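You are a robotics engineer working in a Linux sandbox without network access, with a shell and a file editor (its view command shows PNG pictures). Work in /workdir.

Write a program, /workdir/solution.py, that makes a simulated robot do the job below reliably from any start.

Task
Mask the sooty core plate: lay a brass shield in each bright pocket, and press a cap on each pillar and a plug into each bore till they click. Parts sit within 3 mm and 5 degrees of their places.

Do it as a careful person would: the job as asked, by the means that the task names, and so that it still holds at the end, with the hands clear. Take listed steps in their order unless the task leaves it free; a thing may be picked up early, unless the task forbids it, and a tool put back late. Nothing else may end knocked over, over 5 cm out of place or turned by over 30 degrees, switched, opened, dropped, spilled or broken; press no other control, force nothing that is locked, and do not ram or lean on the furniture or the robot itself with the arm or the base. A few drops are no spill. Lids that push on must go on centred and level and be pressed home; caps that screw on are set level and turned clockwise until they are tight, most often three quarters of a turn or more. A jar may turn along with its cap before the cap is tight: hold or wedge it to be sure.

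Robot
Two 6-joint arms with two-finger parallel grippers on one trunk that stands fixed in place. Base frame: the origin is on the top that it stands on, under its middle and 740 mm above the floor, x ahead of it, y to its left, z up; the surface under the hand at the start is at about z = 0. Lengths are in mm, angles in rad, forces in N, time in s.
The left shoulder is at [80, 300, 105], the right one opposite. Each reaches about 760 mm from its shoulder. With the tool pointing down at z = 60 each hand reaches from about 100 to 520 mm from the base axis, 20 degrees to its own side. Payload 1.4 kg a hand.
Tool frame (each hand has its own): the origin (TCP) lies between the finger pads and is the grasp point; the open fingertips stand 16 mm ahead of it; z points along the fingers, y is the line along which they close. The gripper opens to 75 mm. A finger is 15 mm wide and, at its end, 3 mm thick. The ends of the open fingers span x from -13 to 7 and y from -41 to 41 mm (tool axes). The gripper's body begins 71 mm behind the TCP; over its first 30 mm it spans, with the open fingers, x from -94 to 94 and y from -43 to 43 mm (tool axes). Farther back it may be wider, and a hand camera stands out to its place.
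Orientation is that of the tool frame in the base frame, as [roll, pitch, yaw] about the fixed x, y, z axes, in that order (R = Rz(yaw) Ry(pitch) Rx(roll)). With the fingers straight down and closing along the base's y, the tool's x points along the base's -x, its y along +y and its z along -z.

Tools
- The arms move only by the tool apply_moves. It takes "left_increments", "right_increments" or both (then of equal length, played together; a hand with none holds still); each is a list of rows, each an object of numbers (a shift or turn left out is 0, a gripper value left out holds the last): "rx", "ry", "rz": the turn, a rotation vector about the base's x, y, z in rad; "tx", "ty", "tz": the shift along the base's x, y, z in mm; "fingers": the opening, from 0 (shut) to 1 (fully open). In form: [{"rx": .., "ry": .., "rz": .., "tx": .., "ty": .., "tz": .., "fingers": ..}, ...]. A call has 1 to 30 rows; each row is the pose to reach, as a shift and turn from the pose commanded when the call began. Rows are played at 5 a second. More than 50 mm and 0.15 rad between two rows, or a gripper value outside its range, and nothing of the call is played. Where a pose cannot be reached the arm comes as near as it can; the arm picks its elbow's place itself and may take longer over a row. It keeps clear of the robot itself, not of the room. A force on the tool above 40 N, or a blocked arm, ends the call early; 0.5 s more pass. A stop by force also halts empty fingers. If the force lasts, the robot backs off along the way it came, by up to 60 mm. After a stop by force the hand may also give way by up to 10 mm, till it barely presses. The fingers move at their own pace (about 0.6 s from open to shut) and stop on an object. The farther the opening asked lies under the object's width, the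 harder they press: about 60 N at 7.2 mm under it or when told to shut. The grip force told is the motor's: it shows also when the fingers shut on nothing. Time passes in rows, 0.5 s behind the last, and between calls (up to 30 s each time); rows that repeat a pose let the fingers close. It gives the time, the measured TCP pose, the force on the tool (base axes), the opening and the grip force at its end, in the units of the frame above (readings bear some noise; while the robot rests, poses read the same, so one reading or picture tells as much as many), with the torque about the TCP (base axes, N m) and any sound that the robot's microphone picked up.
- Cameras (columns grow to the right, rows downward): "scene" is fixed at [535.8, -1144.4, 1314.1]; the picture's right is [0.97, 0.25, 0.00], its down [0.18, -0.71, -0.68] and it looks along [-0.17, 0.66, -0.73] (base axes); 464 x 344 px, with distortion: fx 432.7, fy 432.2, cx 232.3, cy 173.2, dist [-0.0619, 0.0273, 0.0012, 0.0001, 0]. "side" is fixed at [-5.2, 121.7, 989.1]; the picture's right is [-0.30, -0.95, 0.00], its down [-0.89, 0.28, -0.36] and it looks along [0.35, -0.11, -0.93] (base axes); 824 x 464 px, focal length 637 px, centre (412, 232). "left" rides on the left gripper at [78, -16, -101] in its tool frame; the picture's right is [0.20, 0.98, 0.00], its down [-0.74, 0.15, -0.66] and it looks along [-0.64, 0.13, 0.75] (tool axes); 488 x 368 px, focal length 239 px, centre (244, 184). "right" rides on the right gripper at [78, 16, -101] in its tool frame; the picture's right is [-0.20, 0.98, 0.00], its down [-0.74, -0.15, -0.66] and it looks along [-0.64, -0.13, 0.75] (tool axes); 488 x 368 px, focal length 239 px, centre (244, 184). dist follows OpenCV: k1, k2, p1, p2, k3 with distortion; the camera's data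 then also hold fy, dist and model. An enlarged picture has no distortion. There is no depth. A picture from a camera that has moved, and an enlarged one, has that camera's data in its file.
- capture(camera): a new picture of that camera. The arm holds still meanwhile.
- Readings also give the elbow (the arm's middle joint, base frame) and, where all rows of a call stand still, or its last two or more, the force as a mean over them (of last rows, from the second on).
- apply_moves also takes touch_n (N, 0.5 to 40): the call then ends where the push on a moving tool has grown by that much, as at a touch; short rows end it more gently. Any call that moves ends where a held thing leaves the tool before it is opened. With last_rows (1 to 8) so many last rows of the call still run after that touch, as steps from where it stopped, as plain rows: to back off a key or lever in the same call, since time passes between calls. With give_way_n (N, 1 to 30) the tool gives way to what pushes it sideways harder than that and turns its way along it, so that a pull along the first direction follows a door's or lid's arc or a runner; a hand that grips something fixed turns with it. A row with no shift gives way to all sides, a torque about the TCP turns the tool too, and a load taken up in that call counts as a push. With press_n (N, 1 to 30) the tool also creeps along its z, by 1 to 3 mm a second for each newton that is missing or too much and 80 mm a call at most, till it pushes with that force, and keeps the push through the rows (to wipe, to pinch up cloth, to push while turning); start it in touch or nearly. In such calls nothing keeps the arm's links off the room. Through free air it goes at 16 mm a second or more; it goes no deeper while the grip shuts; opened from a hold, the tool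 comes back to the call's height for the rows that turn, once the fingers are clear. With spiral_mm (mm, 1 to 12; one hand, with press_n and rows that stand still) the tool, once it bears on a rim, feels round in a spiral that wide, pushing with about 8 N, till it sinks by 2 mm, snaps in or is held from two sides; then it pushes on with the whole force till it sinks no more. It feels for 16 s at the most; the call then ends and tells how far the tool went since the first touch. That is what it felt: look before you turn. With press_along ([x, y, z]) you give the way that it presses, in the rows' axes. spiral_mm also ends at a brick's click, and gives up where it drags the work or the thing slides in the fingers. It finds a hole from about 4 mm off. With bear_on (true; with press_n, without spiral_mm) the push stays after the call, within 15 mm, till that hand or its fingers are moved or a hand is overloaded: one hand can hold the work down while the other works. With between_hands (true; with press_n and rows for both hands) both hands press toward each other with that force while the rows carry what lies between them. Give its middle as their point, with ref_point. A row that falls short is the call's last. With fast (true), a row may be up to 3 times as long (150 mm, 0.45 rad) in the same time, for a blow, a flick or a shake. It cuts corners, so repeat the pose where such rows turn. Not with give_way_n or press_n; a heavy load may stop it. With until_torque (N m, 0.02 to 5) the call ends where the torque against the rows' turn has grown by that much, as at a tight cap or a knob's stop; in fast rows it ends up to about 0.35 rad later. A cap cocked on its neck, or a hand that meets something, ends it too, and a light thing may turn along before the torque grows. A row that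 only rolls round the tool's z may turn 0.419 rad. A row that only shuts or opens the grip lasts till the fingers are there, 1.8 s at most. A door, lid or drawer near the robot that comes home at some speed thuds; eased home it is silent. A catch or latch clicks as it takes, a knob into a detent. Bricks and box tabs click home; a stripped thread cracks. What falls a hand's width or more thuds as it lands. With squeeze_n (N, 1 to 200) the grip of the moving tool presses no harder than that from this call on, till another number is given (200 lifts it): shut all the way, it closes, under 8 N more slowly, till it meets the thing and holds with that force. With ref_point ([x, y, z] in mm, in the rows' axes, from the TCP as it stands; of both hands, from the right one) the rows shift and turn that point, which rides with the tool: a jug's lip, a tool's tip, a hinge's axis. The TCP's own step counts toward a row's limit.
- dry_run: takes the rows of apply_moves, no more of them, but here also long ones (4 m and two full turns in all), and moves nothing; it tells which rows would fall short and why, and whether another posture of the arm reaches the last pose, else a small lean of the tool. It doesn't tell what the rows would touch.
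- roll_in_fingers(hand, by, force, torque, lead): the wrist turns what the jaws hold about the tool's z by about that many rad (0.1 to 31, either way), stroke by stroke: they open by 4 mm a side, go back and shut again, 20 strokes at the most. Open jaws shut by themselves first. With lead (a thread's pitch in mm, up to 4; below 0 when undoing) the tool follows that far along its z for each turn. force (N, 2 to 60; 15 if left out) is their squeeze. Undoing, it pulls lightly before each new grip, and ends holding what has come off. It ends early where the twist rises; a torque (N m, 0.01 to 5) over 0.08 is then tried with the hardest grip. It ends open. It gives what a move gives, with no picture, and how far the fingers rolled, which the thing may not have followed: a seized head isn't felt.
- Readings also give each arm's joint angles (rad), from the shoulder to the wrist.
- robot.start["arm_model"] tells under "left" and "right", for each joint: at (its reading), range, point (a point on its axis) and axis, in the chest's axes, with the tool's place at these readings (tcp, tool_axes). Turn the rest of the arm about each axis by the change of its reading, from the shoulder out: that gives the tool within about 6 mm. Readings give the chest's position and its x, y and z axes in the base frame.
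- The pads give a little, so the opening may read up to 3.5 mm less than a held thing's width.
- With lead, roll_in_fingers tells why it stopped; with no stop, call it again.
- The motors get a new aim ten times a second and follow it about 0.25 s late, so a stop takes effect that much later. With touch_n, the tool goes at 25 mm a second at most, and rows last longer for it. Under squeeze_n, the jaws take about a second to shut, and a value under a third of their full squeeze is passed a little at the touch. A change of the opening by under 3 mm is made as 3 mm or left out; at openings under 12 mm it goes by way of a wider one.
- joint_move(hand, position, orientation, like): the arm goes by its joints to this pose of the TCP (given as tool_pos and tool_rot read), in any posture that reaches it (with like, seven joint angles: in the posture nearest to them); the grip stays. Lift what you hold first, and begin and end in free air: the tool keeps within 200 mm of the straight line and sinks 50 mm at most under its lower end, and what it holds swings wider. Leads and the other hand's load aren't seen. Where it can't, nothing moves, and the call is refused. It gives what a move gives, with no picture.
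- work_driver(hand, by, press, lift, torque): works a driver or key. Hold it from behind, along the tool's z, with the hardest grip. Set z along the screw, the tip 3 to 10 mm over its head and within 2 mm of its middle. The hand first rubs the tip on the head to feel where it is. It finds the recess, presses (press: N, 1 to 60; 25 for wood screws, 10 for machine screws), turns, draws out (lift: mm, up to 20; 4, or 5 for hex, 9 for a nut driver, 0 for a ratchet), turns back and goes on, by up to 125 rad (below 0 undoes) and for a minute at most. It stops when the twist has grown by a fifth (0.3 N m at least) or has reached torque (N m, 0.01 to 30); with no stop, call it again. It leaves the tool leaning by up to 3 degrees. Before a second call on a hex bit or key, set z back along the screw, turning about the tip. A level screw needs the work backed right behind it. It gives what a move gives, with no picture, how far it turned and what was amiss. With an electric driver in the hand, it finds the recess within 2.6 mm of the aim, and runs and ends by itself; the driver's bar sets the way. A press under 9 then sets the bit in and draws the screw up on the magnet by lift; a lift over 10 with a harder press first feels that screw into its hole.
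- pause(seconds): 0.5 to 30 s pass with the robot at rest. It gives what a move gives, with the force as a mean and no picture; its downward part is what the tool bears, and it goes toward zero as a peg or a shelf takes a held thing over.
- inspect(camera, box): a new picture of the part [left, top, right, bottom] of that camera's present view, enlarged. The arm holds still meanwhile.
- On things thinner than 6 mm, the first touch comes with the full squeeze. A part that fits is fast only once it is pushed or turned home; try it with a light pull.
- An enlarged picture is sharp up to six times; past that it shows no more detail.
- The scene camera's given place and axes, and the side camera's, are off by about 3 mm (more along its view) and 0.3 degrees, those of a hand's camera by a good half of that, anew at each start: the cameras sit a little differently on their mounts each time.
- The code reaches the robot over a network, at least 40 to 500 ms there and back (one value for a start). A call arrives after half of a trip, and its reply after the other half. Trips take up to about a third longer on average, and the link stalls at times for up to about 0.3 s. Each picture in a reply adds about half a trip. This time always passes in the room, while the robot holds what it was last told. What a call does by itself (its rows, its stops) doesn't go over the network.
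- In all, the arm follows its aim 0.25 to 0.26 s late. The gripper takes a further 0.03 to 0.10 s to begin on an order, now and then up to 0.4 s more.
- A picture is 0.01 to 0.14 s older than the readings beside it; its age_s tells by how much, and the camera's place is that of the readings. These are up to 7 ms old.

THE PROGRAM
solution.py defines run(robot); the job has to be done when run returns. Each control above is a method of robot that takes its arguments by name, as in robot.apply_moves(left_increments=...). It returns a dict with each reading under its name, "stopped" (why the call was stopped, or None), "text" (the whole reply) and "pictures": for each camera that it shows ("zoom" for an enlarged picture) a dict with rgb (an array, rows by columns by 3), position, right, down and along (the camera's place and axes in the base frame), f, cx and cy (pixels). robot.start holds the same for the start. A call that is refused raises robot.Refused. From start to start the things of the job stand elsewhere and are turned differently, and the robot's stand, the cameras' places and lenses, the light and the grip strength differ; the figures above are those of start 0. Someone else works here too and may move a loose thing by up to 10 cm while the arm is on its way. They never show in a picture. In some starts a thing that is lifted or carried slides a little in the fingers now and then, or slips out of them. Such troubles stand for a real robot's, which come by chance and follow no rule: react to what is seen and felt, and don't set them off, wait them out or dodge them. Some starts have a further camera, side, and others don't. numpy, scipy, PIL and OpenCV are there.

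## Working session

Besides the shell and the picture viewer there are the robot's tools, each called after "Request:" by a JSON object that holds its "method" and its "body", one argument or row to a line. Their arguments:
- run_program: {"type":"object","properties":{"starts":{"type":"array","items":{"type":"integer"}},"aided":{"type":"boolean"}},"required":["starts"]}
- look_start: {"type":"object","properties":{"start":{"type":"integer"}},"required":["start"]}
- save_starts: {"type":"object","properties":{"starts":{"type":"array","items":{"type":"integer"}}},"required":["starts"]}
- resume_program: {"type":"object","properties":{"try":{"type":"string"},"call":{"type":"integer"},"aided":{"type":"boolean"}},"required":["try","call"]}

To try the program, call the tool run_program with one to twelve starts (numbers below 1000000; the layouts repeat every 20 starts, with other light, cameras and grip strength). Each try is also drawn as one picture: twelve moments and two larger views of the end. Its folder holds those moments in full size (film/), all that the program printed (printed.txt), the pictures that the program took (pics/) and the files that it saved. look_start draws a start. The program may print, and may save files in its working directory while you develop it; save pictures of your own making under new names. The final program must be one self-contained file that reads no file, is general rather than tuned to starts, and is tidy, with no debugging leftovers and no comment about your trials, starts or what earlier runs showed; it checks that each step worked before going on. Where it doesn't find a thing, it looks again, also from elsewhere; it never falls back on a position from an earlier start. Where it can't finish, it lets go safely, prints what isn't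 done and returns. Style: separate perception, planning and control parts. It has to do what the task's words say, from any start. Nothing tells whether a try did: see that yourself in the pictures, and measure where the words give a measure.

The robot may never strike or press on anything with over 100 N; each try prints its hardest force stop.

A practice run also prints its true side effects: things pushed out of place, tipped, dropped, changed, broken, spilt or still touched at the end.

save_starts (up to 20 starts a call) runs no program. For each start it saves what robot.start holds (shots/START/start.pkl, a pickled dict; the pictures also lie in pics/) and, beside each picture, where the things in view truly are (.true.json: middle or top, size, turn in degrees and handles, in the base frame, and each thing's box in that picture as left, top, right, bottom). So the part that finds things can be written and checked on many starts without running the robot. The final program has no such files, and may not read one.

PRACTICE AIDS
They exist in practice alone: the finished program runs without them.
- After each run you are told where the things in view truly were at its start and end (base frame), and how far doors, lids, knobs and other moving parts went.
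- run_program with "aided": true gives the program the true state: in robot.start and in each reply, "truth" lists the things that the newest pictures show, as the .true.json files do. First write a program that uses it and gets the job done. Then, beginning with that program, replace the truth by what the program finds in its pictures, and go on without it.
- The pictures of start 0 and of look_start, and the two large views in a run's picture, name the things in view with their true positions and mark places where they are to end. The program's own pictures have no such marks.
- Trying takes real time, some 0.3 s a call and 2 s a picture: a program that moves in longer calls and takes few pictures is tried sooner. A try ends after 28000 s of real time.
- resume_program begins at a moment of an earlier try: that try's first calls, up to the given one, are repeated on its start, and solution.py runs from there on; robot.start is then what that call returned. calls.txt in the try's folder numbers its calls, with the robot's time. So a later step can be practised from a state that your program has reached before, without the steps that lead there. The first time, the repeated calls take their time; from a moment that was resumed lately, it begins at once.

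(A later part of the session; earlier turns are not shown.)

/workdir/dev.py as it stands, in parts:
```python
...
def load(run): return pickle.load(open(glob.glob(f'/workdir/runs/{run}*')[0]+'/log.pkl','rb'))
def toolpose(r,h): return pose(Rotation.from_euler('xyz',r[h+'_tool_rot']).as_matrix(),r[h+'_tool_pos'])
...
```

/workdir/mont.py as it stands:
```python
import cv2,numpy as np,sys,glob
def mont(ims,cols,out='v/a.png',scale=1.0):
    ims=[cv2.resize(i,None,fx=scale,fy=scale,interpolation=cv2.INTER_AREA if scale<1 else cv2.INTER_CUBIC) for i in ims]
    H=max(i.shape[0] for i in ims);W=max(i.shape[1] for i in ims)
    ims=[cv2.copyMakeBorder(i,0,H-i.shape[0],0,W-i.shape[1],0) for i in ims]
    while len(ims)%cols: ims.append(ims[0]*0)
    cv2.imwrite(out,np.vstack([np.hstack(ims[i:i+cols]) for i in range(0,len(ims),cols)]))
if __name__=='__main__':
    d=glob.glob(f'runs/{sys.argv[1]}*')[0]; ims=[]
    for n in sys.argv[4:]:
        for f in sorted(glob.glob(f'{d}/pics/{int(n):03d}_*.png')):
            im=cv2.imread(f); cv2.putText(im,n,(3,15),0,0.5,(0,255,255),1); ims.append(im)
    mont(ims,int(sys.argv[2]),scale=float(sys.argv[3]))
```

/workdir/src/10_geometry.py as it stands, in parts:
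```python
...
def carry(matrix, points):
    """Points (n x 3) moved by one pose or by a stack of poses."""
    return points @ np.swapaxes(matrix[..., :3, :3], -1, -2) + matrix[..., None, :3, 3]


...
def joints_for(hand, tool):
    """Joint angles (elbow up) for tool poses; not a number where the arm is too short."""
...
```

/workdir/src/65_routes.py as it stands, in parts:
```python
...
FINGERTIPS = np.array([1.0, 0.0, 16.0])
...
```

```bash
cd /workdir; cat src/60_space* src/62_grasps* src/65_routes* devtail.py; cat tr.sh seg.sh pv.py dev.py
```

```text
# ----------------------------------------------------------------------------
# Planning: free space and paths through it
# ----------------------------------------------------------------------------

TALL = 900.0
RESTING_JOINTS = np.array([-0.6, 0.0, 1.55, 1.2, np.pi / 2, 0.0])


def finger_points():
    cuts, points = np.array(FINGER_CUTS[::-1], float), []
    for z in (16, 10, 3, -5, -15, -25, -35, -43, -50, -63):
        back, front, thick = (np.interp(z, cuts[:, 0], cuts[:, i]) for i in (1, 2, 3))
        across = np.linspace(back, front, 2 + int((front - back) / 14))
        points += [(x, y, z) for x in across for y in (0.0, thick)]
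    return np.array(points)


FINGER_POINTS = finger_points()
# Spheres (x, y, z, radius) round the rest of the hand: palm, wrist and the camera's rod.
BODY_SPHERES = np.array(
    [(x, y, -76.0, 13.0) for x in (-83.0, -55.0, -28.0, -1.0) for y in (-34.0, -11.0, 11.0, 34.0)]
    + [(-44.0, 0.0, z, radius) for z, radius in ((-105.0, 45.0), (-140.0, 36.0), (-170.0, 45.0))]
    + [(x, 0.0, -118.0, 16.0) for x in (15.0, 45.0)])


def hand_spheres(hand, gap, load=None):
    """Spheres round the hand and what it holds, each with the room that it should keep."""
    fingers = [(FINGER_POINTS + (0.0, gap / 2, 0.0)) * (1.0, sense, 1.0) for sense in (1, -1)]
    spheres = np.vstack([np.pad(np.vstack(fingers), ((0, 0), (0, 1))), BODY_SPHERES,
                         (85.0, -17.0 * SIDE[hand], -109.0, 17.0)])
    spheres[:, 3] += 1.5 + 0.03 * np.linalg.norm(spheres[:, :3] - (0.0, 0.0, 12.0), axis=1)
    if load is not None:
        spheres = np.vstack([spheres, np.pad(carry(load.place, load.kind.corners[::5]), ((0, 0), (0, 1)))])
    return spheres


class Space:
    """The room round one hand: every obstacle is taken as its outline from above, drawn up to its top."""

    CORNER, CELL, CELLS = np.array([-480.0, -700.0]), 1.25, (768, 1120)

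    def __init__(self, hand, base, parts):
        side = SIDE[hand]
        robot = [circle(55.0, TALL), circle(65.0, 200.0, shoulder(hand)),
                 rectangle(np.array([300.0, 200.0]), TALL, (60.0, -530.0 * side))]
        surroundings = [rectangle(np.array([100.0, 700.0]), TALL, (420.0, 0.0))] + [
            rectangle(np.array([250.0, 150.0]), top, (50.0, sense * (BOARD_HALF[1] + gap + 150.0)))
            for sense in (1, -1) for gap, top in ((55.0, 70.0), (90.0, 150.0))]
        fixture = [rectangle(BOARD_HALF, BOARD_TOP), rectangle(PLATE_HALF, PLATE_TOP)]
        fixture += [circle(outer, RING_TOP, (x, y)) for x, y, _, outer in RINGS]
        fixture += [circle(radius, PILLAR_TOP, (x, y)) for x, y, radius in PILLARS]
        outlines = [carry(base, outline) for outline in robot] + surroundings + fixture
        outlines += [solid.corners for part in parts for solid in part.solids]
        self.layers, free = [], np.ones(self.CELLS, np.uint8)
        outlines.sort(key=lambda outline: -outline[:, 2].max())
        while outlines:
            top = outlines[0][:, 2].max()
            while outlines and outlines[0][:, 2].max() > top - 1.2:
                cells = (outlines.pop(0)[:, 1::-1] - self.CORNER[::-1]) / self.CELL
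                cv2.fillConvexPoly(free, cv2.convexHull((8 * cells).astype(np.int32)), 0, shift=3)
            self.layers.append((top, (self.CELL * cv2.distanceTransform(free, cv2.DIST_L2, 5)).ravel() ** 2))

    def cell_of(self, points):
        cells = np.clip((points[..., :2] - self.CORNER) / self.CELL + 0.5, 0, np.array(self.CELLS) - 1).astype(np.int32)
        return cells[..., 0] * self.CELLS[1] + cells[..., 1]

    def distance(self, points):
        cells, height = self.cell_of(points), points[..., 2].astype(np.float32)
        squared = np.maximum(height, 0.0) ** 2
        for top, aside in self.layers:
            squared = np.minimum(squared, aside[cells] + np.maximum(height - np.float32(top), 0.0) ** 2)
        return np.sqrt(squared)

    def room_beside(self, points):
        """How far it is, on the level, to anything that stands on the board."""
        aside = [aside for top, aside in self.layers if top > BOARD_TOP + 4.0][-1]
        return np.sqrt(aside[self.cell_of(points)])

    def slack(self, tools, spheres):
        """The least room to spare round the spheres, for each tool pose."""
        return (self.distance(carry(tools, spheres[:, :3])) - spheres[:, 3]).min(-1)


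def reach_margin(q):
    """As joint_margin, and the arm must not swing in toward the robot's middle."""
    return np.minimum(joint_margin(q), np.nan_to_num(1.35 - q[..., 0]))


def raised(hand, q, lift):
    """Joint angles with the hand higher by about the lift; the wrist gives way at its stop."""
    higher = joints_for(hand, shifted(forward(hand, q), lift * UP))
    if np.isnan(higher).any():
        higher = q - (0.0, lift / 450.0, 0.0, 0.0, 0.0, 0.0)
    return np.clip(higher, np.minimum(JOINT_LOW + 0.04, q), np.maximum(JOINT_HIGH - 0.04, q))


def plan_path(calibration, space, spheres, start, goal):
    """The corners of the lowest path between two postures that keeps clear of everything."""
    hand, best = calibration.hand, (-np.inf, None)
    for height in (-np.inf, 70.0, 90.0, 110.0, 130.0, 160.0, 200.0, 250.0):
        lifts = [height - calibration.rough_tools(q)[2, 3] for q in (start, goal)]
        over = [raised(hand, q, lift) if lift > 0 else q for q, lift in zip((start, goal), lifts)]
        corners = np.array([start, *over, goal])
        steps = np.vstack([np.linspace(a, b, count) for a, b, count in zip(corners, corners[1:], (8, 50, 8))])
        tools = calibration.rough_tools(steps)
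        slack = space.slack(tools, spheres)
        wanted = np.minimum.reduce([np.full(len(steps), 14.0)] + [
            slack[end] - 1.0 + 0.25 * np.linalg.norm(tools[:, :3, 3] - tools[end, :3, 3], axis=1) for end in (0, -1)])
        spare = (slack - wanted).min()
        if spare > best[0]:
            best = (spare, corners[1:])
        if spare >= 0.0:
            break
    return best[1]
# ----------------------------------------------------------------------------
# Planning: grasps and viewpoints
# ----------------------------------------------------------------------------

HEADINGS = np.arange(24) * np.pi / 12
SLANT_STEP = np.pi / 36
SLANTS = wrapped(np.arange(72) * SLANT_STEP)
PINCH = np.array([-1.0, 0.0, 10.0])
LEAST_PINCH_HEIGHT = 12.5
HOVER = 34.0
SIDE_ROOM = 6.0


@dataclass
class Grip:
    """Tool poses in a part's frame, one for each slant: each turn of the hand about the closing line."""

    holds: np.ndarray
    width: float
    cost: float = 0.0

    @property
    def gap(self):
        return self.width + 2 * SIDE_ROOM


def grips_of(kind):
    """The ways to take a part: across its axis, or by its two ends."""

    def grip(axes, point, width, cost=0.0):
        axes = axes @ tool_axes(0.0, SLANTS)
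        return Grip(pose(axes, point - axes @ PINCH), width, cost)

    grips = [grip(rot(2, heading), kind.grip, 2 * kind.grip_radius) for heading in HEADINGS[:12 if kind.oblong else 1]]
    if kind.clicks:
        grips += [grip(rot(0, sense * np.pi / 2), kind.middle, kind.height, 1.0) for sense in (1, -1)]
    return grips


def spins_of(kind, places, count=24):
    """For each place, those that look the same."""
    count = 2 if kind.oblong else count
    return places[..., None, :, :] @ pose(rot(2, np.arange(count) * 2 * np.pi / count), np.zeros(3))


def levelled(part):
    """The part's place with its axis set upright or level if it nearly is, and its y axis level."""
    axes = squared_axes(part, 0.1)
    if not part.kind.oblong:
        axes = rot(2, np.arctan2(axes[1, 2], axes[0, 2])) @ rot(1, angle_between(axes[:, 2], UP))
    return pose(axes, part.grip - axes @ part.kind.grip)


def clear_of_ground(kind, place):
    """The place, raised as far as the fingertips need to clear the ground beside the part."""
    grip = carry(place, kind.grip[None])[0]
    return shifted(place, max(ground_height(grip) + LEAST_PINCH_HEIGHT - grip[2], 0.0) * UP)


def pose_costs(calibration, space, tools, gap, rise):
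    """How risky it is to go straight down to each tool pose from `rise` above it."""
    costs = np.full(tools.shape[:-2], np.inf)
    chosen = (tools[..., 2, 2] < -0.42) & (abs(tools[..., 2, 1]) < 0.52)
    margin = np.minimum(*(reach_margin(calibration.rough_readings(shifted(tools[chosen], lift * UP)))
                          for lift in (-5.0, rise)))
    chosen[chosen], margin = margin > 0.05, margin[margin > 0.05]
    if chosen.any():
        tools = tools[chosen]
        slack = space.slack(tools, hand_spheres(calibration.hand, gap))
        reach = np.linalg.norm((carry(inverse(calibration.base), tools[:, :3, 3]) - shoulder(calibration.hand))[:, :2], axis=1)
        risk = (1.5 * np.exp(-slack / 2.5) + 6.0 * np.maximum(0.16 - margin, 0.0) + 4.0 * abs(tools[:, 2, 1])
                + (np.maximum(reach - 440.0, 0.0) / 120.0) ** 2 + 1.0 + tools[:, 2, 2])
        eyes, pinches = carry(shifted(tools, 0.4 * rise * UP), np.array([calibration.seat[:3, 3], PINCH])).swapaxes(0, 1)
        risk += 2.0 * ~in_plain_sight(space, eyes, pinches) + 3.0 * np.maximum(0.25 - unit(eyes - pinches)[:, 2], 0.0)
        costs[chosen] = np.where(slack > -1.5, risk, np.inf)
    return costs


def sight_line(hand):
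    """A line of sight, in the tool frame, through the part of the picture that the fingers leave free."""
    return unit(np.array([-0.33, 0.08 * SIDE[hand], 0.94]))


def viewpoints(calibration, space, targets, distances):
    """Postures, with their cameras, that look at one of the targets from one of the distances."""
    axes = tool_axes(HEADINGS[:, None], np.radians(np.arange(-30, 50, 10))).reshape(-1, 3, 3)
    ahead = [calibration.seat[:3, 3] + distance * sight_line(calibration.hand) for distance in distances]
    tools = np.vstack([pose(axes, target - axes @ point) for target in targets for point in ahead])
    q = calibration.rough_readings(tools)
    keep = reach_margin(q) > 0.06
    if keep.any():
        keep[keep] = space.slack(tools[keep], hand_spheres(calibration.hand, 30.0)) > 16.0
    return q[keep], tools[keep] @ calibration.seat


def in_plain_sight(space, eyes, targets):
    """Which eyes have nothing between them and their targets."""
    steps = np.array([30.0, 40.0, 50.0, 65.0, 80.0, 100.0])[:, None, None]
    return (space.distance(targets + unit(eyes - targets) * steps) > 9.0).all(0)


class Failures:
    """The tool poses at which steps failed, so that the next try is made in another way."""

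    def __init__(self):
        self.poses = {hand: [] for hand in SIDE}

    def note(self, hand, tool):
        self.poses[hand].append(tool)

    def costs(self, hand, tools):
        costs = np.zeros(tools.shape[:-2])
        for failed in self.poses[hand]:
            apart = np.sum((tools[..., :3, 3] - failed[:3, 3]) ** 2, -1) / 35.0**2
            turned_by = 3.0 - np.einsum("...ij,ij->...", tools[..., :3, :3], failed[:3, :3])
            costs += 0.8 * np.exp(-apart - turned_by / 0.45**2)
        return costs
# ----------------------------------------------------------------------------
# Planning: routes that take a part to its seat, if need be by way of stops on the
# board where it is put down and taken anew, so as to stand it up or change hands
# ----------------------------------------------------------------------------

TRANSFER_COST = 2.0
SEAT_LEEWAY = 0.09
SEAT_HOVER = 12.0
FINGERTIPS = np.array([1.0, 0.0, 16.0])


@dataclass
class Transfer:
    """One pick and put.  `pick` and `put` are tool poses; `hold` is the tool's pose in the part's frame."""

    hand: str
    part: Part
    grip: Grip
    hold: np.ndarray
    pick: np.ndarray
    put: np.ndarray
    seat: np.ndarray
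    cost: float


class Stations:
    """Places of a part, each with its spins, and what each hand's grips cost there."""

    def __init__(self, places, grips, rooms, failures, rise, leeway=0.0, extra=0.0):
        self.places, self.grips = places, grips
        self.take, self.spin, self.give, self.tip = {}, {}, {}, {}
        tips = np.arange(-int(leeway / SLANT_STEP), int(leeway / SLANT_STEP) + 1)
        for calibration, space in rooms:
            hand = calibration.hand
            poses = (places[:, :, None] @ grip.holds for grip in grips)
            costs = np.stack([pose_costs(calibration, space, tools, grip.gap, rise) + failures.costs(hand, tools)
                              + grip.cost for grip, tools in zip(grips, poses)], 2)
            self.take[hand], self.spin[hand] = costs.min(1), costs.argmin(1)
            tipped = np.stack([np.roll(self.take[hand], tip, 2) + 1.2 * (tip * SLANT_STEP / max(leeway, 0.01)) ** 2
                               for tip in tips])
            self.give[hand] = tipped.min(0) + np.reshape(extra, (-1, 1, 1))
            self.tip[hand] = tips[tipped.argmin(0)]

    def tool(self, hand, station, grip, slant, giving):
        if giving:
            slant = (slant - self.tip[hand][station, grip, slant]) % len(SLANTS)
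        return self.places[station, self.spin[hand][station, grip, slant]] @ self.grips[grip].holds[slant]


def free_spots(space, count=14):
    """Spots with plenty of room round them, well spread; those on the board come first."""
    spots = [(x, sense * y) for y in (155, 200, 245, 290) for x in (-90, -45, 0, 45, 90) for sense in (1, -1)]
    spots += [(-190, y) for y in (-150, -75, 0, 75, 150)]
    spots = np.array([(*spot, ground_height(np.array(spot))) for spot in spots], float)
    spots = spots[space.room_beside(spots) > 36.0]
    chosen = list(spots[np.argsort(np.linalg.norm(spots[:, :2] - (-40.0, 0.0), axis=1))[:1]])
    while 0 < len(chosen) < min(count, len(spots)):
        apart = np.linalg.norm(spots[:, None] - chosen, axis=2).min(1)
        chosen.append(spots[np.argmax(apart * np.where(spots[:, 2] > 0, 1.0, 0.5))])
    return chosen


def stops_for(kind, grips, rooms, failures):
    """The stations at which a part of this kind may be put down on its way."""
    spots = free_spots(rooms[0][1])
    if not spots:
        return []
    stops = []
    ways = [(0.0, HEADINGS[:12 if kind.oblong else 1], 24, kind.leeway, 0.04 / max(kind.leeway, 0.04) * kind.clicks)]
    ways += [(np.pi / 2, HEADINGS, 2, 0.18, 0.3)] * kind.clicks
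    for tilt, headings, spins, leeway, cost in ways:
        places = [clear_of_ground(kind, resting(kind, rot(2, heading) @ rot(1, tilt), spot))
                  for spot in spots for heading in headings]
        extra = np.repeat([cost + 0.6 * (spot[2] < BOARD_TOP) for spot in spots], len(headings))
        stops.append(Stations(spins_of(kind, np.array(places), spins), grips, rooms, failures, HOVER, leeway, extra))
    return stops


def first_transfer(part, start, stops, goal, seat):
    """The first transfer on the cheapest route from the start to the goal, which lies over the seat."""
    ahead = [(goal, np.zeros(1))]
    for _ in range(3):
        onward = {hand: np.minimum.reduce([(stations.give[hand] + rest[:, None, None]).min(0) for stations, rest in ahead])
                  for hand in SIDE}
        used = ahead
        ahead = ahead[:1] + [(stop, TRANSFER_COST + np.minimum(*((stop.take[hand] + onward[hand]).min((1, 2))
                                                                  for hand in SIDE))) for stop in stops]
    totals = {hand: TRANSFER_COST + start.take[hand][0] + onward[hand] for hand in SIDE}
    hand = min(SIDE, key=lambda side: totals[side].min())
    grip, slant = np.unravel_index(totals[hand].argmin(), totals[hand].shape)
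    choices = [(stations.give[hand][:, grip, slant] + rest, stations) for stations, rest in used]
    costs, stations = min(choices, key=lambda choice: choice[0].min())
    return Transfer(hand, part, start.grips[grip], start.grips[grip].holds[slant],
                    start.tool(hand, 0, grip, slant, False), stations.tool(hand, costs.argmin(), grip, slant, True),
                    seat if stations is goal else None, totals[hand].min())


def plan_transfer(calibrations, scene, parts, seats, failures):
    """The next transfer that brings one of these like parts nearer to one of the seats, or None."""
    kind = parts[0].kind
    grips = grips_of(kind)

    def rooms(apart_from):
        return [(calibration, Space(calibration.hand, calibration.base, scene.others(apart_from)))
                for calibration in calibrations]

    stops, routes = stops_for(kind, grips, rooms(None), failures), []
    for part in parts:
        room = rooms(part)
        start = Stations(spins_of(kind, clear_of_ground(kind, levelled(part))[None]), grips, room, failures, HOVER)
        routes.append([])
        for seat in seats:
            goal = Stations(spins_of(kind, pose(np.eye(3), seat + kind.release * UP)[None]), grips, room, failures,
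                            kind.entry + SEAT_HOVER - kind.release, SEAT_LEEWAY * kind.clicks)
            routes[-1].append(first_transfer(part, start, stops, goal, seat))
    pairings = [[row[column] for row, column in zip(routes, order)] for order in permutations(range(len(seats)))]
    pairing = min(pairings, key=lambda chosen: sum(min(route.cost, 100.0) for route in chosen))
    best = min(pairing, key=lambda route: route.cost)
    return best if np.isfinite(best.cost) else None


def plan_press(calibrations, scene, part, failures):
    """The hand, and its pose as upright as can be, that sets the shut fingertips on a part's top."""
    axes = tool_axes(HEADINGS[:, None], np.radians(np.arange(-30, 45, 5))).reshape(-1, 3, 3)
    tools, choices = pose(axes, part.top - axes @ FINGERTIPS), []
    for calibration in calibrations:
        space = Space(calibration.hand, calibration.base, scene.others(part))
        costs = pose_costs(calibration, space, shifted(tools, 3.0 * UP), 0.0, 20.0)
        costs += 8.0 * (1.0 + axes[:, 2, 2]) + failures.costs(calibration.hand, tools)
        choices.append((costs.min(), calibration.hand, tools[np.argmin(costs)]))
    return min(choices, key=lambda choice: choice[0])


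# ---- development only ----
import pickle, time, traceback
np.set_printoptions(precision=2, suppress=True, linewidth=220)
LOG = []; TR = open('trace.txt', 'w'); ROB = None
class Rec:
    def __init__(s, r):
        s.Refused = r.Refused; s.r = r; s.start = r.start; s.n = 0; s.pic = 0; s.t = r.start.get('time_s', 0); s.start0 = r.start; s.last_truth = r.start.get('truth'); s.keep(('start', {}, r.start))
    def keep(s, e):
        n, k, r = e; r = dict(r)
        if r.get('pictures'): r['pictures'] = {c: {a: b for a, b in p.items() if a != 'rgb'} for c, p in r['pictures'].items()}
        r.pop('arm_model', None); LOG.append((n, k, r))
    def __getattr__(s, name):
        def f(**k):
            r = getattr(s.r, name)(**k); s.n += 1; s.keep((name, k, r)); s.t = r.get('time_s', s.t)
            if r.get('pictures'): s.pic += 1
            if r.get('truth'): s.last_truth = r['truth']
            extra = [l for l in r['text'].split('\n') if not l.startswith(('left_', 'right_', 'chest', 'time_s', 'truth')) and 'joints allow' not in l]
            if name not in ('capture', 'inspect') and (r['stopped'] or any(extra)): trace('  reply', r['stopped'], ' / '.join(extra)[:400])
            return r
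        return f
def trace(*w):
    o = ' '.join(f'{x:.2f}' if isinstance(x, (float, np.floating)) else str(x) for x in w)
    TR.write(f'[{ROB.n} p{ROB.pic} t{ROB.t:.0f}] {o}\n'); TR.flush()
_run = globals().get('run')
def run(robot):
    global ROB
    ROB = Rec(robot)
    try: globals().get('experiment', _run)(ROB)
    except Exception: trace(traceback.format_exc()); print(traceback.format_exc()[-600:])
    finally: pickle.dump(LOG, open('log.pkl', 'wb')); pickle.dump(FITS, open('fits.pkl', 'wb')); print('cpu', round(time.process_time()))

FITS = []; _fit = fit_part
def fit_part(guess, v, doubt, reach=3.0, far_side=False):
    import sys
    r = _fit(guess, v, doubt, reach, far_side); f = sys._getframe(1); names = [f.f_code.co_name, f.f_back.f_code.co_name, f.f_back.f_back.f_code.co_name]; who = ([n for n in names if n in ("see_load", "find_again", "pick")] + [""])[0]
    if who and not (FITS and FITS[-1]['call'] == ROB.n):
        FITS.append(dict(who=who, call=ROB.n, pic=ROB.pic, kind=guess.kind.name, guess=guess.place, found=r.place, share=r.share, camera=v.camera, f=v.picture.f, centre=v.picture.centre, cast=v.picture.cast, screens=[(s.corners.astype(np.float32), s.planes.astype(np.float32)) for s in v.screens], truth=ROB.last_truth, doubt=doubt))
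    return r
#!/bin/bash
# brief trace: transfers, presses, troubles
for r in runs/$1*; do echo "== $r"; grep -E "TROUBLE|blocked|hidden|reply [a-z]|Traceback|Error" $r/trace.txt | cut -c1-${2:-150}; echo "transfers $(grep -c TRANSFER $r/trace.txt) presses $(grep -c PRESS $r/trace.txt) searches $(grep -c search $r/trace.txt)"; done
#!/bin/bash
# seg.sh RUN from to  (call numbers)
awk -v a=$2 -v b=$3 '{n=substr($1,2)+0} n>=a && n<=b' runs/$1/trace.txt | grep -v "${4:-travel}" | sed 's/  */ /g' | cut -c1-150
import sys,glob,cv2,os
from mont import mont
from dev import pic_files
ims=[]
for a in sys.argv[1:]:
    if not a.isdigit(): F=pic_files(a); continue
    im=cv2.imread(F[int(a)]); im=cv2.resize(im,(488,368),interpolation=cv2.INTER_AREA); cv2.putText(im,a,(4,16),0,.6,(0,255,255),2); ims.append(im)
mont(ims,3)
import glob,pickle,time,sys
for _f in sorted(glob.glob('/workdir/src/[0-9]*.py')): exec(compile(open(_f).read(),_f,'exec'))
from mont import mont
np.set_printoptions(precision=3,suppress=True,linewidth=200)
def load(run): return pickle.load(open(glob.glob(f'/workdir/runs/{run}*')[0]+'/log.pkl','rb'))
def toolpose(r,h): return pose(Rotation.from_euler('xyz',r[h+'_tool_rot']).as_matrix(),r[h+'_tool_pos'])
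def draw(pic,camera,edges,s=1,match=True,im=None):
    if im is None: im=cv2.resize(pic.rgb[...,::-1].astype(np.uint8),None,fx=s,fy=s,interpolation=cv2.INTER_CUBIC)
    e,n,m,c=match_edges(pic,camera,edges,3)
    for uv,mm,cc in zip(pic.project(camera,e.points),m,c):
        col=(0,255,0) if abs(mm)<1 and cc>.3 else (0,0,255)
        cv2.circle(im,tuple((((uv+.5)*s-.5)*16).round().astype(int).tolist()),10,col,-1,cv2.LINE_AA,4)
    return im
import os
def pic_files(run):
    F=sorted(glob.glob(glob.glob(f'/workdir/runs/{run}')[0]+'/pics/*.png'),key=lambda f:int(os.path.basename(f).split('_')[0]))
    return [None]+[f for f in F if not os.path.basename(f).startswith('000_')]
def fits_of(run):
    F=pic_files(run); out=pickle.load(open(glob.glob(f'/workdir/runs/{run}')[0]+'/fits.pkl','rb'))
    for d in out: d['file']=F[d['pic']]
    return out
def view_of(d):
    c=d['camera']; p=Picture(dict(rgb=cv2.imread(d['file'])[...,::-1],f=d['f'],cx=d['centre'][0]+.5,cy=d['centre'][1]+.5,right=c[:3,0],down=c[:3,1],along=c[:3,2],position=c[:3,3]),d['cast'])
    return View(p,c,[Convex(a,b) for a,b in d['screens']])
KIND={k.name:k for k in KINDS}
```

```bash
cd /workdir; for r in runs/012*; do echo == $r; grep -E "PRESS|\] press|TROUBLE|reply" $r/trace.txt | sed 's/  */ /g' | cut -c1-130 | awk '/PRESS.*plug/{p=1} p' | head -70; done
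```

```text
== runs/012_start0
[364 p156 t435] PRESS large plug left 0.00 -0.00
[376 p159 t449] press 9.00 [4.73 1.07 3.74] [-2.7 0.9 8.1]
[377 p159 t451] press 15.00 [4.81 1.36 1.96] [-1. 0.5 17.4]
[378 p159 t453] reply None heard: snap
[378 p159 t453] press 21.00 [ 3.02 1.88 -3.12] [-3.1 0.6 22.5]
[383 p162 t456] pressed [ 0.06 -0.01 -0.99]
[415 p174 t500] PRESS large plug right 0.00 -0.00
[424 p177 t513] press 9.00 [-2.67 2.51 3.88] [1.7 0.8 9.6]
[425 p177 t514] press 15.00 [-2.88 3.5 1.27] [-0.3 -0.9 15.5]
[426 p177 t516] reply None heard: snap
[426 p177 t516] press 21.00 [-1.86 3.78 -3.12] [ 1.6 0.9 21.1]
[431 p180 t519] pressed [-0.13 -0.09 -0.13]
[457 p192 t550] PRESS small plug left 0.00 -0.00
[471 p195 t574] press 9.00 [3.86 0.51 3.86] [ 0.9 -0.6 10.1]
[472 p195 t576] press 15.00 [3.85 1.34 1.37] [-1.5 1.6 17. ]
[473 p195 t578] reply None heard: snap
[473 p195 t578] press 21.00 [ 1.96 3.11 -4.01] [-0.1 -0.9 21.1]
[478 p198 t580] pressed [0.02 0.1 0.11]
[516 p213 t639] TROUBLE the small plug does not show in the fingers as it should
[556 p229 t690] PRESS small plug right 0.05 -5.00
[571 p232 t710] press 9.00 [-0.7 -3.5 4.63] [0.8 0.9 7.4]
[572 p232 t712] press 15.00 [-1.04 -4.34 2.65] [ 1.9 0.4 15.8]
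[573 p232 t714] press 21.00 [-3. -4.4 -0.81] [ 1.1 -0.2 21. ]
[574 p232 t716] reply None heard: snap
[574 p232 t716] press 26.00 [-3.77 -4.97 -5.76] [ 1.9 0.7 24.8]
[579 p235 t720] pressed [ 0.09 -0.27 1.78]
== runs/012_start1
[378 p172 t455] PRESS large plug left 0.00 -0.00
[385 p175 t465] press 9.00 [-4.5 2. 4.75] [-0.9 -0.3 7.9]
[386 p175 t467] press 15.00 [-4.79 2.22 1.88] [-0.3 -1.6 14.2]
[387 p175 t469] reply None heard: snap
[387 p175 t469] press 21.00 [-4.64 1.98 -4.21] [ 1.1 -1.2 20.3]
[392 p178 t472] pressed [0.06 0.02 0.11]
[417 p190 t504] PRESS large plug right 0.00 -0.00
[424 p193 t514] press 9.00 [-2.07 -1.21 5.12] [-0.9 -0.7 7.1]
[425 p193 t516] press 15.00 [-2.15 -1.01 3.22] [ 1.5 0.8 15.8]
[426 p193 t517] reply None heard: snap
[426 p193 t517] press 21.00 [-1.43 -1.2 -1.64] [-1. -0.1 19.9]
[431 p196 t520] pressed [-0.27 0.07 0.02]
[458 p208 t558] PRESS small plug left 0.00 -0.00
[466 p211 t572] press 9.00 [-2.56 2.7 3.89] [-1.2 1.6 6.8]
[467 p211 t573] press 15.00 [-3.11 2.46 1.39] [ 0.2 0. 13.9]
[468 p211 t575] reply None heard: snap
[468 p211 t575] press 21.00 [-3.19 1.2 -3.82] [ 1.5 -2. 19.1]
[473 p214 t578] pressed [ 0.14 0.24 -0.22]
[514 p232 t630] TROUBLE the small plug does not show in the fingers as it should
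[548 p245 t673] TROUBLE the small plug does not show in the fingers as it should
[639 p272 t762] PRESS small plug left 0.22 -10.00
[648 p275 t777] press 9.00 [1.59 4.11 4.76] [ 0.3 -0.5 9.5]
[649 p275 t779] press 15.00 [0.35 5.1 3.2 ] [ 1.4 -1.8 15.3]
[650 p275 t781] press 21.00 [-1.34 5.99 -0.03] [ 0.5 0.2 19.5]
[655 p278 t784] pressed [-0.25 0.27 6.97]
[655 p278 t784] TROUBLE the small plug has not gone home
[658 p279 t787] PRESS small plug right 0.29 -10.00
[667 p282 t805] press 9.00 [-1.79 1.14 3.92] [0.1 0.8 9.4]
[668 p282 t807] press 15.00 [-2.57 1.07 2.93] [ 1.7 2.1 15.8]
[669 p282 t808] press 21.00 [-4.84 0.62 0.54] [ 0.4 0.4 20.9]
[670 p282 t810] press 26.00 [-5.74 0.13 -0.86] [ 0.3 0.6 27.3]
[671 p282 t812] press 31.00 [-7.32 -0.49 -5.4 ] [ 0.2 0.2 29. ]
[676 p285 t816] pressed [-0.02 0.15 5.64]
[676 p285 t816] TROUBLE the small plug has not gone home
[685 p289 t834] PRESS wide cap right 0.43 -5.00
[696 p292 t856] press 9.00 [-0.53 -0.96 -1.03] [-1.6 -1.9 9.1]
[697 p292 t858] press 15.00 [-0.94 -1.06 -1.74] [-0.2 0.7 16.4]
[698 p292 t859] press 21.00 [-1.57 -0.74 -2.47] [-0.8 -1. 21.2]
[699 p292 t861] press 26.00 [-3.33 -1.49 -4.56] [ 0.4 0.4 26.2]
[700 p292 t863] press 31.00 [-3.94 -2.07 -8.83] [-0.5 -0.3 29.8]
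[701 p292 t864] press 35.00 [-4.27 -2.07 -9.36] [ 0.5 0.7 37.3]
[706 p295 t868] pressed [ 0.12 -0.16 0.28]
[706 p295 t868] PRESS small plug right 0.26 -10.00
[715 p298 t884] press 9.00 [-1.14 -4.08 3.42] [ 0.4 -0.3 10.1]
[716 p298 t886] press 15.00 [-1.06 -5.24 2.14] [ 2.4 0.1 16.4]
[717 p298 t887] press 21.00 [-1.75 -5.7 1.01] [-1.4 -1.1 21. ]
[718 p298 t889] press 26.00 [-3.08 -6.93 -3.16] [ 0.3 -0.1 25.3]
[723 p301 t893] pressed [-0.1 0.16 5.64]
[723 p301 t893] TROUBLE the small plug has not gone home
[726 p302 t896] PRESS small plug right 0.34 15.00
[734 p305 t907] press 9.00 [ 1.3 -2.68 4.38] [0.1 0.9 8.9]
[735 p305 t908] press 15.00 [-0.79 -3. 2.87] [-0.4 -0.5 14.3]
[736 p305 t910] press 21.00 [-1.38 -3.62 1.68] [ 1. 1.6 21.1]
[737 p305 t911] reply stopped in row 3 (right hand): the force on the tool passed its limit at 40 N (the readings are from after t
[737 p305 t911] TROUBLE the right arm stopped in row 3 (right hand): the force on the tool passed its limit at 40 N (the readings 
[738 p305 t912] reply None stops so far: 1, the hardest at 40 N
[739 p305 t914] reply None stops so far: 1, the hardest at 40 N
[740 p306 t914] PRESS small plug right 0.38 15.00
[741 p306 t916] reply None stops so far: 1, the hardest at 40 N
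[745 p309 t918] reply None stops so far: 1, the hardest at 40 N
[746 p309 t919] reply None stops so far: 1, the hardest at 40 N
[747 p309 t920] reply None stops so far: 1, the hardest at 40 N
[748 p309 t921] reply None stops so far: 1, the hardest at 40 N
[749 p309 t922] reply None stops so far: 1, the hardest at 40 N
[750 p309 t922] reply None stops so far: 1, the hardest at 40 N
[751 p309 t923] reply None stops so far: 1, the hardest at 40 N
[752 p309 t924] reply None stops so far: 1, the hardest at 40 N
[753 p309 t925] reply None stops so far: 1, the hardest at 40 N
[754 p309 t926] reply None stops so far: 1, the hardest at 40 N
[755 p309 t928] reply None stops so far: 1, the hardest at 40 N
== runs/012_start2
[617 p237 t641] PRESS large plug right 0.00 -0.00
[625 p240 t652] press 9.00 [-3.15 2.43 6.12] [ 1.8 1. 10.3]
[626 p240 t654] press 15.00 [-3.66 3.15 3.2 ] [ 0.1 0. 14.3]
[627 p240 t655] reply None heard: snap
[627 p240 t655] press 21.00 [-3.49 4. -2.17] [ 2.1 0.8 19.5]
[632 p243 t658] pressed [-0.02 -0. 0.69]
[657 p255 t688] PRESS large plug left 0.00 -0.00
[664 p258 t698] press 9.00 [-0.98 0.89 4.47] [-1.3 0. 7.3]
[665 p258 t700] press 15.00 [-0.67 1.25 1.86] [-1.2 0.1 15. ]
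[666 p258 t702] reply None heard: snap
[666 p258 t702] press 21.00 [-0.6 1.85 -3.09] [-0.1 1.1 21.3]
[671 p261 t705] pressed [-0.07 0.02 0.17]
[707 p276 t760] TROUBLE the small plug does not show in the fingers as it should
[746 p292 t808] PRESS small plug right 0.00 -0.00
[757 p295 t824] press 9.00 [-2.2 -0.51 3.34] [ 2.7 2.8 10. ]
[758 p295 t826] reply None heard: snap
[758 p295 t826] press 15.00 [-3.68 -0.82 -2.9 ] [ 2.2 2.2 13.2]
[763 p298 t830] pressed [ 0.08 -0.3 0.05]
[813 p318 t890] PRESS small plug left 0.00 -0.00
[823 p321 t907] press 9.00 [1.77 1.19 4.23] [-1.2 0.1 7.5]
[824 p321 t909] reply None heard: snap
[824 p321 t909] press 15.00 [ 1.79 1.99 -2.01] [-0.9 1.3 13. ]
[829 p324 t912] pressed [-0.01 0.47 0.01]
== runs/012_start3
[510 p204 t589] PRESS large plug right 0.00 -0.00
[525 p207 t606] press 9.00 [-4.36 5.14 4.49] [-0.8 -1.1 6.9]
[526 p207 t608] press 15.00 [-4.61 5.97 2.08] [-0.3 -1. 14.7]
[527 p207 t610] reply None heard: snap
[527 p207 t610] press 21.00 [-3.93 6.16 -2.55] [ 0.7 -1. 19.2]
[532 p210 t612] pressed [-0.01 -0. 0.07]
[595 p231 t675] PRESS large plug left 0.00 -0.00
[604 p234 t689] press 9.00 [1.39 0.57 4.78] [1.1 0.1 7.6]
[605 p234 t691] press 15.00 [ 2.14 -0.22 2.79] [ 0.6 0.1 15.2]
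[606 p234 t692] reply None heard: snap
[606 p234 t692] press 21.00 [ 0.77 0.51 -1.72] [ 0.4 -0.9 20.6]
[611 p237 t695] pressed [ 0.04 -0.01 0.02]
[671 p255 t767] TROUBLE the small plug does not show in the fingers as it should
[715 p268 t820] TROUBLE the small plug does not show in the fingers as it should
[922 p310 t996] PRESS small plug right 0.00 -0.00
[937 p313 t1012] press 9.00 [-4.34 5.07 3.54] [1.7 1.9 9.1]
[942 p316 t1014] pressed [-0.31 0.19 5.28]
[942 p316 t1014] TROUBLE the small plug has not gone home
[945 p317 t1017] PRESS small plug right 0.00 -0.00
[961 p320 t1037] press 9.00 [-2.14 0.48 2.54] [-0.2 -1.5 10.1]
[962 p320 t1038] reply None heard: snap
[962 p320 t1038] press 15.00 [-2.99 0.1 -2.18] [ 1.4 -0.3 15.9]
[967 p323 t1041] pressed [-0.11 0.08 -0.29]
[1008 p341 t1098] TROUBLE the small plug does not show in the fingers as it should
[1040 p354 t1139] TROUBLE the small plug does not show in the fingers as it should
[1069 p367 t1178] TROUBLE the small plug does not show in the fingers as it should
[1094 p377 t1215] TROUBLE the small plug does not show in the fingers as it should
[1125 p390 t1255] TROUBLE the small plug does not show in the fingers as it should
[1155 p403 t1295] TROUBLE the small plug does not show in the fingers as it should
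[1186 p416 t1336] TROUBLE the small plug does not show in the fingers as it should
[1214 p428 t1383] TROUBLE the small plug does not show in the fingers as it should
[1245 p441 t1425] TROUBLE the small plug does not show in the fingers as it should
[1354 p471 t1527] PRESS small plug right 0.16 -10.00
[1370 p474 t1549] press 9.00 [-0.79 -1.88 5.19] [0.7 0.2 8.9]
[1371 p474 t1551] press 15.00 [-1.68 -2.13 3.79] [ 1.6 0.9 16. ]
[1372 p474 t1553] press 21.00 [-3.71 -3.32 0.99] [ 0.7 -0.3 20.4]
[1373 p474 t1555] press 26.00 [-4.98 -3.81 -2.83] [ 1.9 0.6 26. ]
[1378 p477 t1559] pressed [ 0.12 -1.24 5.79]
[1378 p477 t1559] TROUBLE the small plug has not gone home
```

```bash
cd /workdir; cat hi1.py; cat > pr1.py <<'E'
from dev import *
L=load(sys.argv[1]); a,b,h=int(sys.argv[2]),int(sys.argv[3]),sys.argv[4]
prev=None
for i in range(a,b+1):
    n,k,r=L[i]
    if h+'_tool_pos' not in r: continue
    T=toolpose(r,h); p=carry(T,FINGERTIPS[None])[0]; q=joints_for(h,T)
    rows=k.get(h+'_increments')
    if prev is None: prev=(p,q); p0=p
    print(i,n,len(rows or []),'tip',p-p0,'dq',1e3*(q-prev[1]),'F',r[h+'_force'],'T',r[h+'_ft_torque'])
    prev=(p,q)
print(q)
E
python pr1.py 012_start3 923 938 right; python pr1.py 012_start0 365 379 left;  python pr1.py 012_start1 658 672 right
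```

```text
from dev import *
L=load(sys.argv[1]); a,b=int(sys.argv[2]),int(sys.argv[3]); h=sys.argv[4]
np.set_printoptions(precision=1,suppress=True,linewidth=200)
aim=None;prev=None
for i,(n,k,r) in enumerate(L):
    if h+'_tool_pos' not in r: continue
    T=toolpose(r,h); q=joints_for(h,T)
    if n=='joint_move' and k['hand']==h: aim=pose(Rotation.from_euler('xyz',k['orientation']).as_matrix(),k['position'])
    if n=='apply_moves' and h+'_increments' in k:
        row=k[h+'_increments'][-1]; aim=nudged(aim,np.array([row[x] for x in ('tx','ty','tz','rx','ry','rz')]))
        if a<=i<=b:
            qa=joints_for(h,aim); print(i,len(k[h+'_increments']),'lead',1e3*(qa-prev),'moved',1e3*(q-prev),'pos',T[:3,3],'F',np.array(r[h+'_force']))
    prev=q
923 apply_moves 16 tip [0. 0. 0.] dq [0. 0. 0. 0. 0. 0.] F [0.0, 0.5, 0.7] T [0.0, 0.05, -0.03]
927 apply_moves 4 tip [  0.649   0.268 -15.403] dq [ -1.607  10.686  45.679 -53.118  -1.474   2.405] F [-0.8, 0.7, 0.5] T [-0.02, 0.02, 0.02]
928 apply_moves 1 tip [  0.306  -0.094 -15.399] dq [ 2.629 -1.147  2.461 -0.087  5.237 -0.472] F [2.5, 2.2, 1.8] T [-0.01, 0.03, -0.01]
929 apply_moves 1 tip [  0.071  -1.064 -16.4  ] dq [-0.648  1.569  1.683  1.697  0.735 -1.669] F [0.0, -1.2, -0.1] T [0.04, 0.04, 0.02]
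930 apply_moves 1 tip [  0.236  -0.774 -15.796] dq [ 1.801 -1.352  0.247 -0.494  3.756 -3.248] F [3.3, 3.4, 0.9] T [-0.01, 0.05, -0.01]
931 apply_moves 1 tip [  0.136  -0.802 -15.197] dq [-1.085 -4.279  3.386 -2.744 -2.617 -1.048] F [2.0, 3.0, 1.1] T [-0.05, 0.0, -0.01]
932 apply_moves 1 tip [  0.85   -0.476 -17.196] dq [-1.13   1.865  5.363 -9.206 -0.297  0.875] F [1.1, 0.9, 0.4] T [-0.02, -0.02, -0.01]
933 apply_moves 1 tip [  0.65   -0.476 -16.896] dq [ 0.431 -0.587 -0.363  0.949  0.008  0.431] F [0.6, 0.2, 0.0] T [0.0, 0.0, -0.03]
934 apply_moves 1 tip [  0.65   -0.476 -16.996] dq [ 0.     0.042  0.339 -0.381  0.     0.   ] F [0.7, 1.0, 0.9] T [-0.02, -0.01, 0.03]
935 apply_moves 1 tip [  0.636  -0.704 -16.997] dq [-0.172  1.228 -1.778  2.526  0.308 -0.177] F [-0.6, -1.0, -0.2] T [-0.02, -0.02, 0.0]
936 apply_moves 2 tip [  2.236   0.824 -20.591] dq [ -0.882  -0.031  14.979 -25.136   0.393  -0.901] F [-0.1, 0.6, 3.4] T [-0.03, 0.02, -0.04]
937 apply_moves 6 tip [ -1.049   2.85  -24.79 ] dq [ 10.125  -0.484  17.534 -19.056   0.045  12.125] F [1.7, 1.9, 9.1] T [0.01, -0.02, -0.02]
938 apply_moves 3 tip [  0.      3.511 -23.57 ] dq [ 5.605 -2.483  1.633 -6.179 14.388  7.086] F [0.1, 0.3, 0.5] T [-0.04, 0.0, 0.06]
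[ 0.963  0.407  1.542  1.157  1.583 -1.709]
365 apply_moves 18 tip [0. 0. 0.] dq [0. 0. 0. 0. 0. 0.] F [2.9, -1.3, 2.1] T [0.0, 0.01, 0.0]
369 apply_moves 3 tip [ -0.399  -1.76  -11.501] dq [  4.552  -1.777  48.51  -53.829  -0.035   6.318] F [2.4, -1.9, 0.0] T [0.05, 0.05, -0.05]
370 apply_moves 1 tip [ -0.73   -1.852 -11.6  ] dq [ 0.377  1.072 -1.132  1.984 -0.595  0.431] F [1.2, -0.3, -0.6] T [0.01, -0.06, -0.01]
371 apply_moves 1 tip [ -1.631  -2.651 -11.3  ] dq [ 2.962 -1.202  0.552  0.677 -0.021  0.962] F [-0.1, 0.2, 0.2] T [-0.01, -0.06, -0.01]
372 apply_moves 1 tip [ -0.748  -1.931 -10.498] dq [-4.953 -1.179 -0.71   0.44  -4.799  0.946] F [3.8, -3.1, 0.7] T [0.08, 0.0, 0.03]
373 apply_moves 1 tip [-0.221 -1.654 -9.898] dq [-1.511 -1.276 -0.41  -0.555 -0.337 -1.574] F [4.7, -3.2, 0.6] T [0.0, 0.01, 0.04]
374 apply_moves 1 tip [-1.777 -2.298 -9.3  ] dq [ 5.523 -4.09   2.894  0.448  4.419 -0.457] F [-2.1, 1.1, -1.4] T [-0.11, -0.03, -0.02]
375 apply_moves 3 tip [  1.134  -4.368 -12.196] dq [ -0.27   -2.301  15.931 -30.064  -2.242   5.293] F [2.7, -1.4, 2.0] T [0.05, 0.06, -0.01]
376 apply_moves 8 tip [  3.282  -2.214 -17.498] dq [ -5.52    4.051  14.677 -19.517   4.415  -2.57 ] F [-2.7, 0.9, 8.1] T [0.02, -0.03, 0.01]
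377 apply_moves 6 tip [  3.313  -1.93  -19.298] dq [-2.089  3.465  2.469 -2.707 -3.095  0.014] F [-1.0, 0.5, 17.4] T [0.05, 0.05, 0.05]
378 apply_moves 6 tip [  1.369  -1.402 -24.396] dq [-1.654  9.637  6.764 -2.559 -6.347 -3.34 ] F [-3.1, 0.6, 22.5] T [-0.04, -0.11, 0.05]
379 apply_moves 5 tip [  2.382  -2.786 -21.584] dq [ -5.275  -5.169  -0.912  -3.695 -14.766  -3.534] F [0.1, -1.3, 2.7] T [0.08, -0.02, 0.03]
[0.538 0.448 1.508 1.193 1.576 1.865]
659 apply_moves 0 tip [0. 0. 0.] dq [0. 0. 0. 0. 0. 0.] F [1.2, -0.4, 0.1] T [0.0, 0.02, -0.02]
660 apply_moves 30 tip [ 103.387  453.738 -105.044] dq [ 1396.678   701.02   -498.23    196.411   140.502 -1789.773] F [-3.3, -3.6, -2.0] T [0.05, -0.02, -0.04]
664 apply_moves 4 tip [ 103.887  454.48  -115.433] dq [  1.438  -5.245  50.977 -51.991   2.657   2.561] F [3.2, 2.8, 0.4] T [0.0, 0.1, 0.01]
665 apply_moves 1 tip [ 103.207  455.122 -120.068] dq [ -1.771   7.841   2.261  -4.485 -10.121   2.739] F [-3.4, -3.9, -1.9] T [-0.05, -0.02, 0.02]
666 apply_moves 3 tip [ 103.255  455.388 -121.836] dq [  3.557 -16.441  37.299 -34.115   8.465  -2.14 ] F [2.3, 3.8, 2.3] T [0.06, 0.08, -0.02]
667 apply_moves 9 tip [  99.264  454.394 -125.285] dq [ -0.481  -1.621  12.006   2.38  -13.569  -1.954] F [0.1, 0.8, 9.4] T [0.03, 0.04, -0.01]
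668 apply_moves 7 tip [  98.474  454.31  -126.285] dq [ 1.049 -4.25  10.977 -7.707 -0.211 -0.087] F [1.7, 2.1, 15.8] T [-0.05, 0.03, 0.01]
669 apply_moves 6 tip [  96.181  453.848 -128.591] dq [ 2.405 -0.656  9.564 -1.444 -1.455  0.346] F [0.4, 0.4, 20.9] T [-0.03, -0.03, 0.03]
670 apply_moves 6 tip [  95.25   453.355 -129.997] dq [ 0.013 -3.443 10.743 -6.158 -1.732 -1.882] F [0.3, 0.6, 27.3] T [-0.01, -0.04, 0.05]
671 apply_moves 6 tip [  93.61   452.746 -134.402] dq [ 1.084  6.556  5.939 -1.049 -1.543 -0.524] F [0.2, 0.2, 29.0] T [-0.02, -0.13, -0.01]
672 apply_moves 8 tip [  99.899  453.403 -124.56 ] dq [ -4.839 -17.468  -6.026 -11.073  10.797   1.838] F [-3.2, -2.6, 3.2] T [0.12, 0.0, -0.02]
[ 0.797  0.657  1.195  1.273  1.715 -1.784]
```

```bash
cd /workdir; python - <<'E'
from dev import *
L=load('012_start1')
for i in (736,737): print(L[i][2]['text'][:1500]); print()
E
./seg.sh 012_start1 737 800 "travel\|stops so far" | head -40
```

```text
time_s: 910.2
left_tool_pos: [320.9, 478.4, 195.3]
left_tool_rot: [-3.14, 0.391, -2.539]
left_force: [0.4, -0.4, -0.8]
left_mean force: [-0.52, -0.4, -0.16]
left_ft_torque: [0.03, 0.05, -0.02]
left_finger_gap: 0.0
left_finger_force: 0.0
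left_joint angles: [-0.6, 0.007, 0.0, 1.543, 1.203, 1.571, 0.002]
left_elbow: [77.9, 312.2, 368.9]
right_tool_pos: [419.1, -29.4, 68.7]
right_tool_rot: [3.117, 0.222, -2.662]
right_force: [1.0, 1.6, 21.1]
right_mean force: [0.78, 0.63, 21.09]
right_ft_torque: [-0.04, -0.02, 0.02]
right_finger_gap: 0.0
right_finger_force: 44.5
right_joint angles: [0.635, 0.686, 0.0, 1.112, 1.122, 1.581, 0.152]
right_elbow: [211.0, -189.1, 309.0]
right joints allow a turn about the tool's z of: [1.92, -2.269]
chest position: [0.0, -0.0, 105.0]
chest axes: [[1.0, 0.0, 0.0003], [0.0, 1.0, 0.0], [-0.0003, 0.0, 1.0]]

time_s: 911.4
left_tool_pos: [320.6, 478.6, 195.4]
left_tool_rot: [-3.141, 0.389, -2.541]
left_force: [0.1, 0.3, -0.6]
left_ft_torque: [-0.02, 0.01, 0.01]
left_finger_gap: 0.0
left_finger_force: 0.1
left_joint angles: [-0.6, 0.005, 0.0, 1.543, 1.203, 1.571, 0.0]
left_elbow: [77.9, 312.2, 368.9]
right_tool_pos: [420.5, -27.5, 68.6]
right_tool_rot: [3.114, 0.23, -2.663]
right_force: [3.3, 3.0, 2.5]
right_ft_torque: [-0.05, 0.1, 0.03]
right_finger_gap: 3.9
right_finger_force: 0.0
right_joint angles: [0.635, 0.684, 0.0, 1.115, 1.112, 1.578, 0.152]
right_elbow: [211.1, -188.9, 310.2]
right joints allow a turn about the tool's z of: [1.92, -2.269]
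chest position: [0.0, -0.0, 105.0]
chest axes: [[1.0, 0.0, 0.0], [0.0, 1.0, 0.0], [0.0, 0.0, 1.0]]
heard: snap
stops so far: 1, the hardest at 40 N
stopped in row 3 (right hand): the force on the tool passed its limit at 40 N (the readings are from after the stop); the commanded pose is now the measured one

[737 p305 t911] TROUBLE the right arm stopped in row 3 (right hand): the force on the tool passed its limit at 40 N (the readings are from after the s
[740 p306 t914] look right 0.95 110.64 [-0.22 0.06 0.02]
[740 p306 t914] PRESS small plug right 0.38 15.00
[743 p308 t916] look right 0.92 194.16 [-0.19 -0.39 0.12]
[744 p309 t916] again small plug [-0.75 0.68 -4.2 ] 1.54 0.80 0.98
[744 p309 t916] settled [50.22 0.04 22.22] 1.54 0.80
[755 p309 t928] press 9.00 [-3.49 -5.76 -0.21] [0.5 0. 9.7]
[759 p311 t931] look right 0.90 191.02 [-0.13 -0.25 0.03]
[760 p312 t931] again small plug [ 0.05 -0.1 0.25] 1.22 0.78 0.97
[760 p312 t931] settled [50.19 -0.08 22.47] 1.22 0.78
[760 p312 t931] pressed [ 0.19 -0.08 0.47]
[760 p312 t931] TROUBLE the small plug has not gone home
[763 p313 t934] look right 0.92 159.23 [ 0.2 -0.73 0.13]
[763 p313 t934] PRESS small plug left 0.30 -10.00
[768 p315 t946] look left 0.64 199.94 [ 0.13 -0.52 0.28]
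[769 p316 t946] again small plug [ 0.01 -0.28 0.37] 0.90 0.48 0.97
[769 p316 t946] settled [50.11 -0.39 22.83] 0.90 0.48
[780 p316 t958] press 9.00 [-5.55 -2.9 -0.55] [ 2.3 -1.9 9.5]
[784 p318 t961] look left 0.60 184.99 [0.79 0.76 0.09]
[785 p319 t961] again small plug [-0.17 0. -0.26] 1.28 0.56 0.97
[785 p319 t961] settled [50.04 -0.32 22.57] 1.28 0.56
[785 p319 t961] pressed [ 0.04 -0.32 0.57]
[785 p319 t961] TROUBLE the small plug has not gone home
[788 p320 t964] look left 0.74 173.07 [0.73 0.71 0.85]
[788 p320 t964] PRESS small plug right 0.39 15.00
[793 p322 t976] look right 0.92 189.10 [ 0.05 -0.11 -0.05]
[794 p323 t976] again small plug [ 0.38 -0.03 -0.3 ] 1.75 0.78 0.98
[794 p323 t976] settled [50.26 0.04 22.27] 1.75 0.78
```

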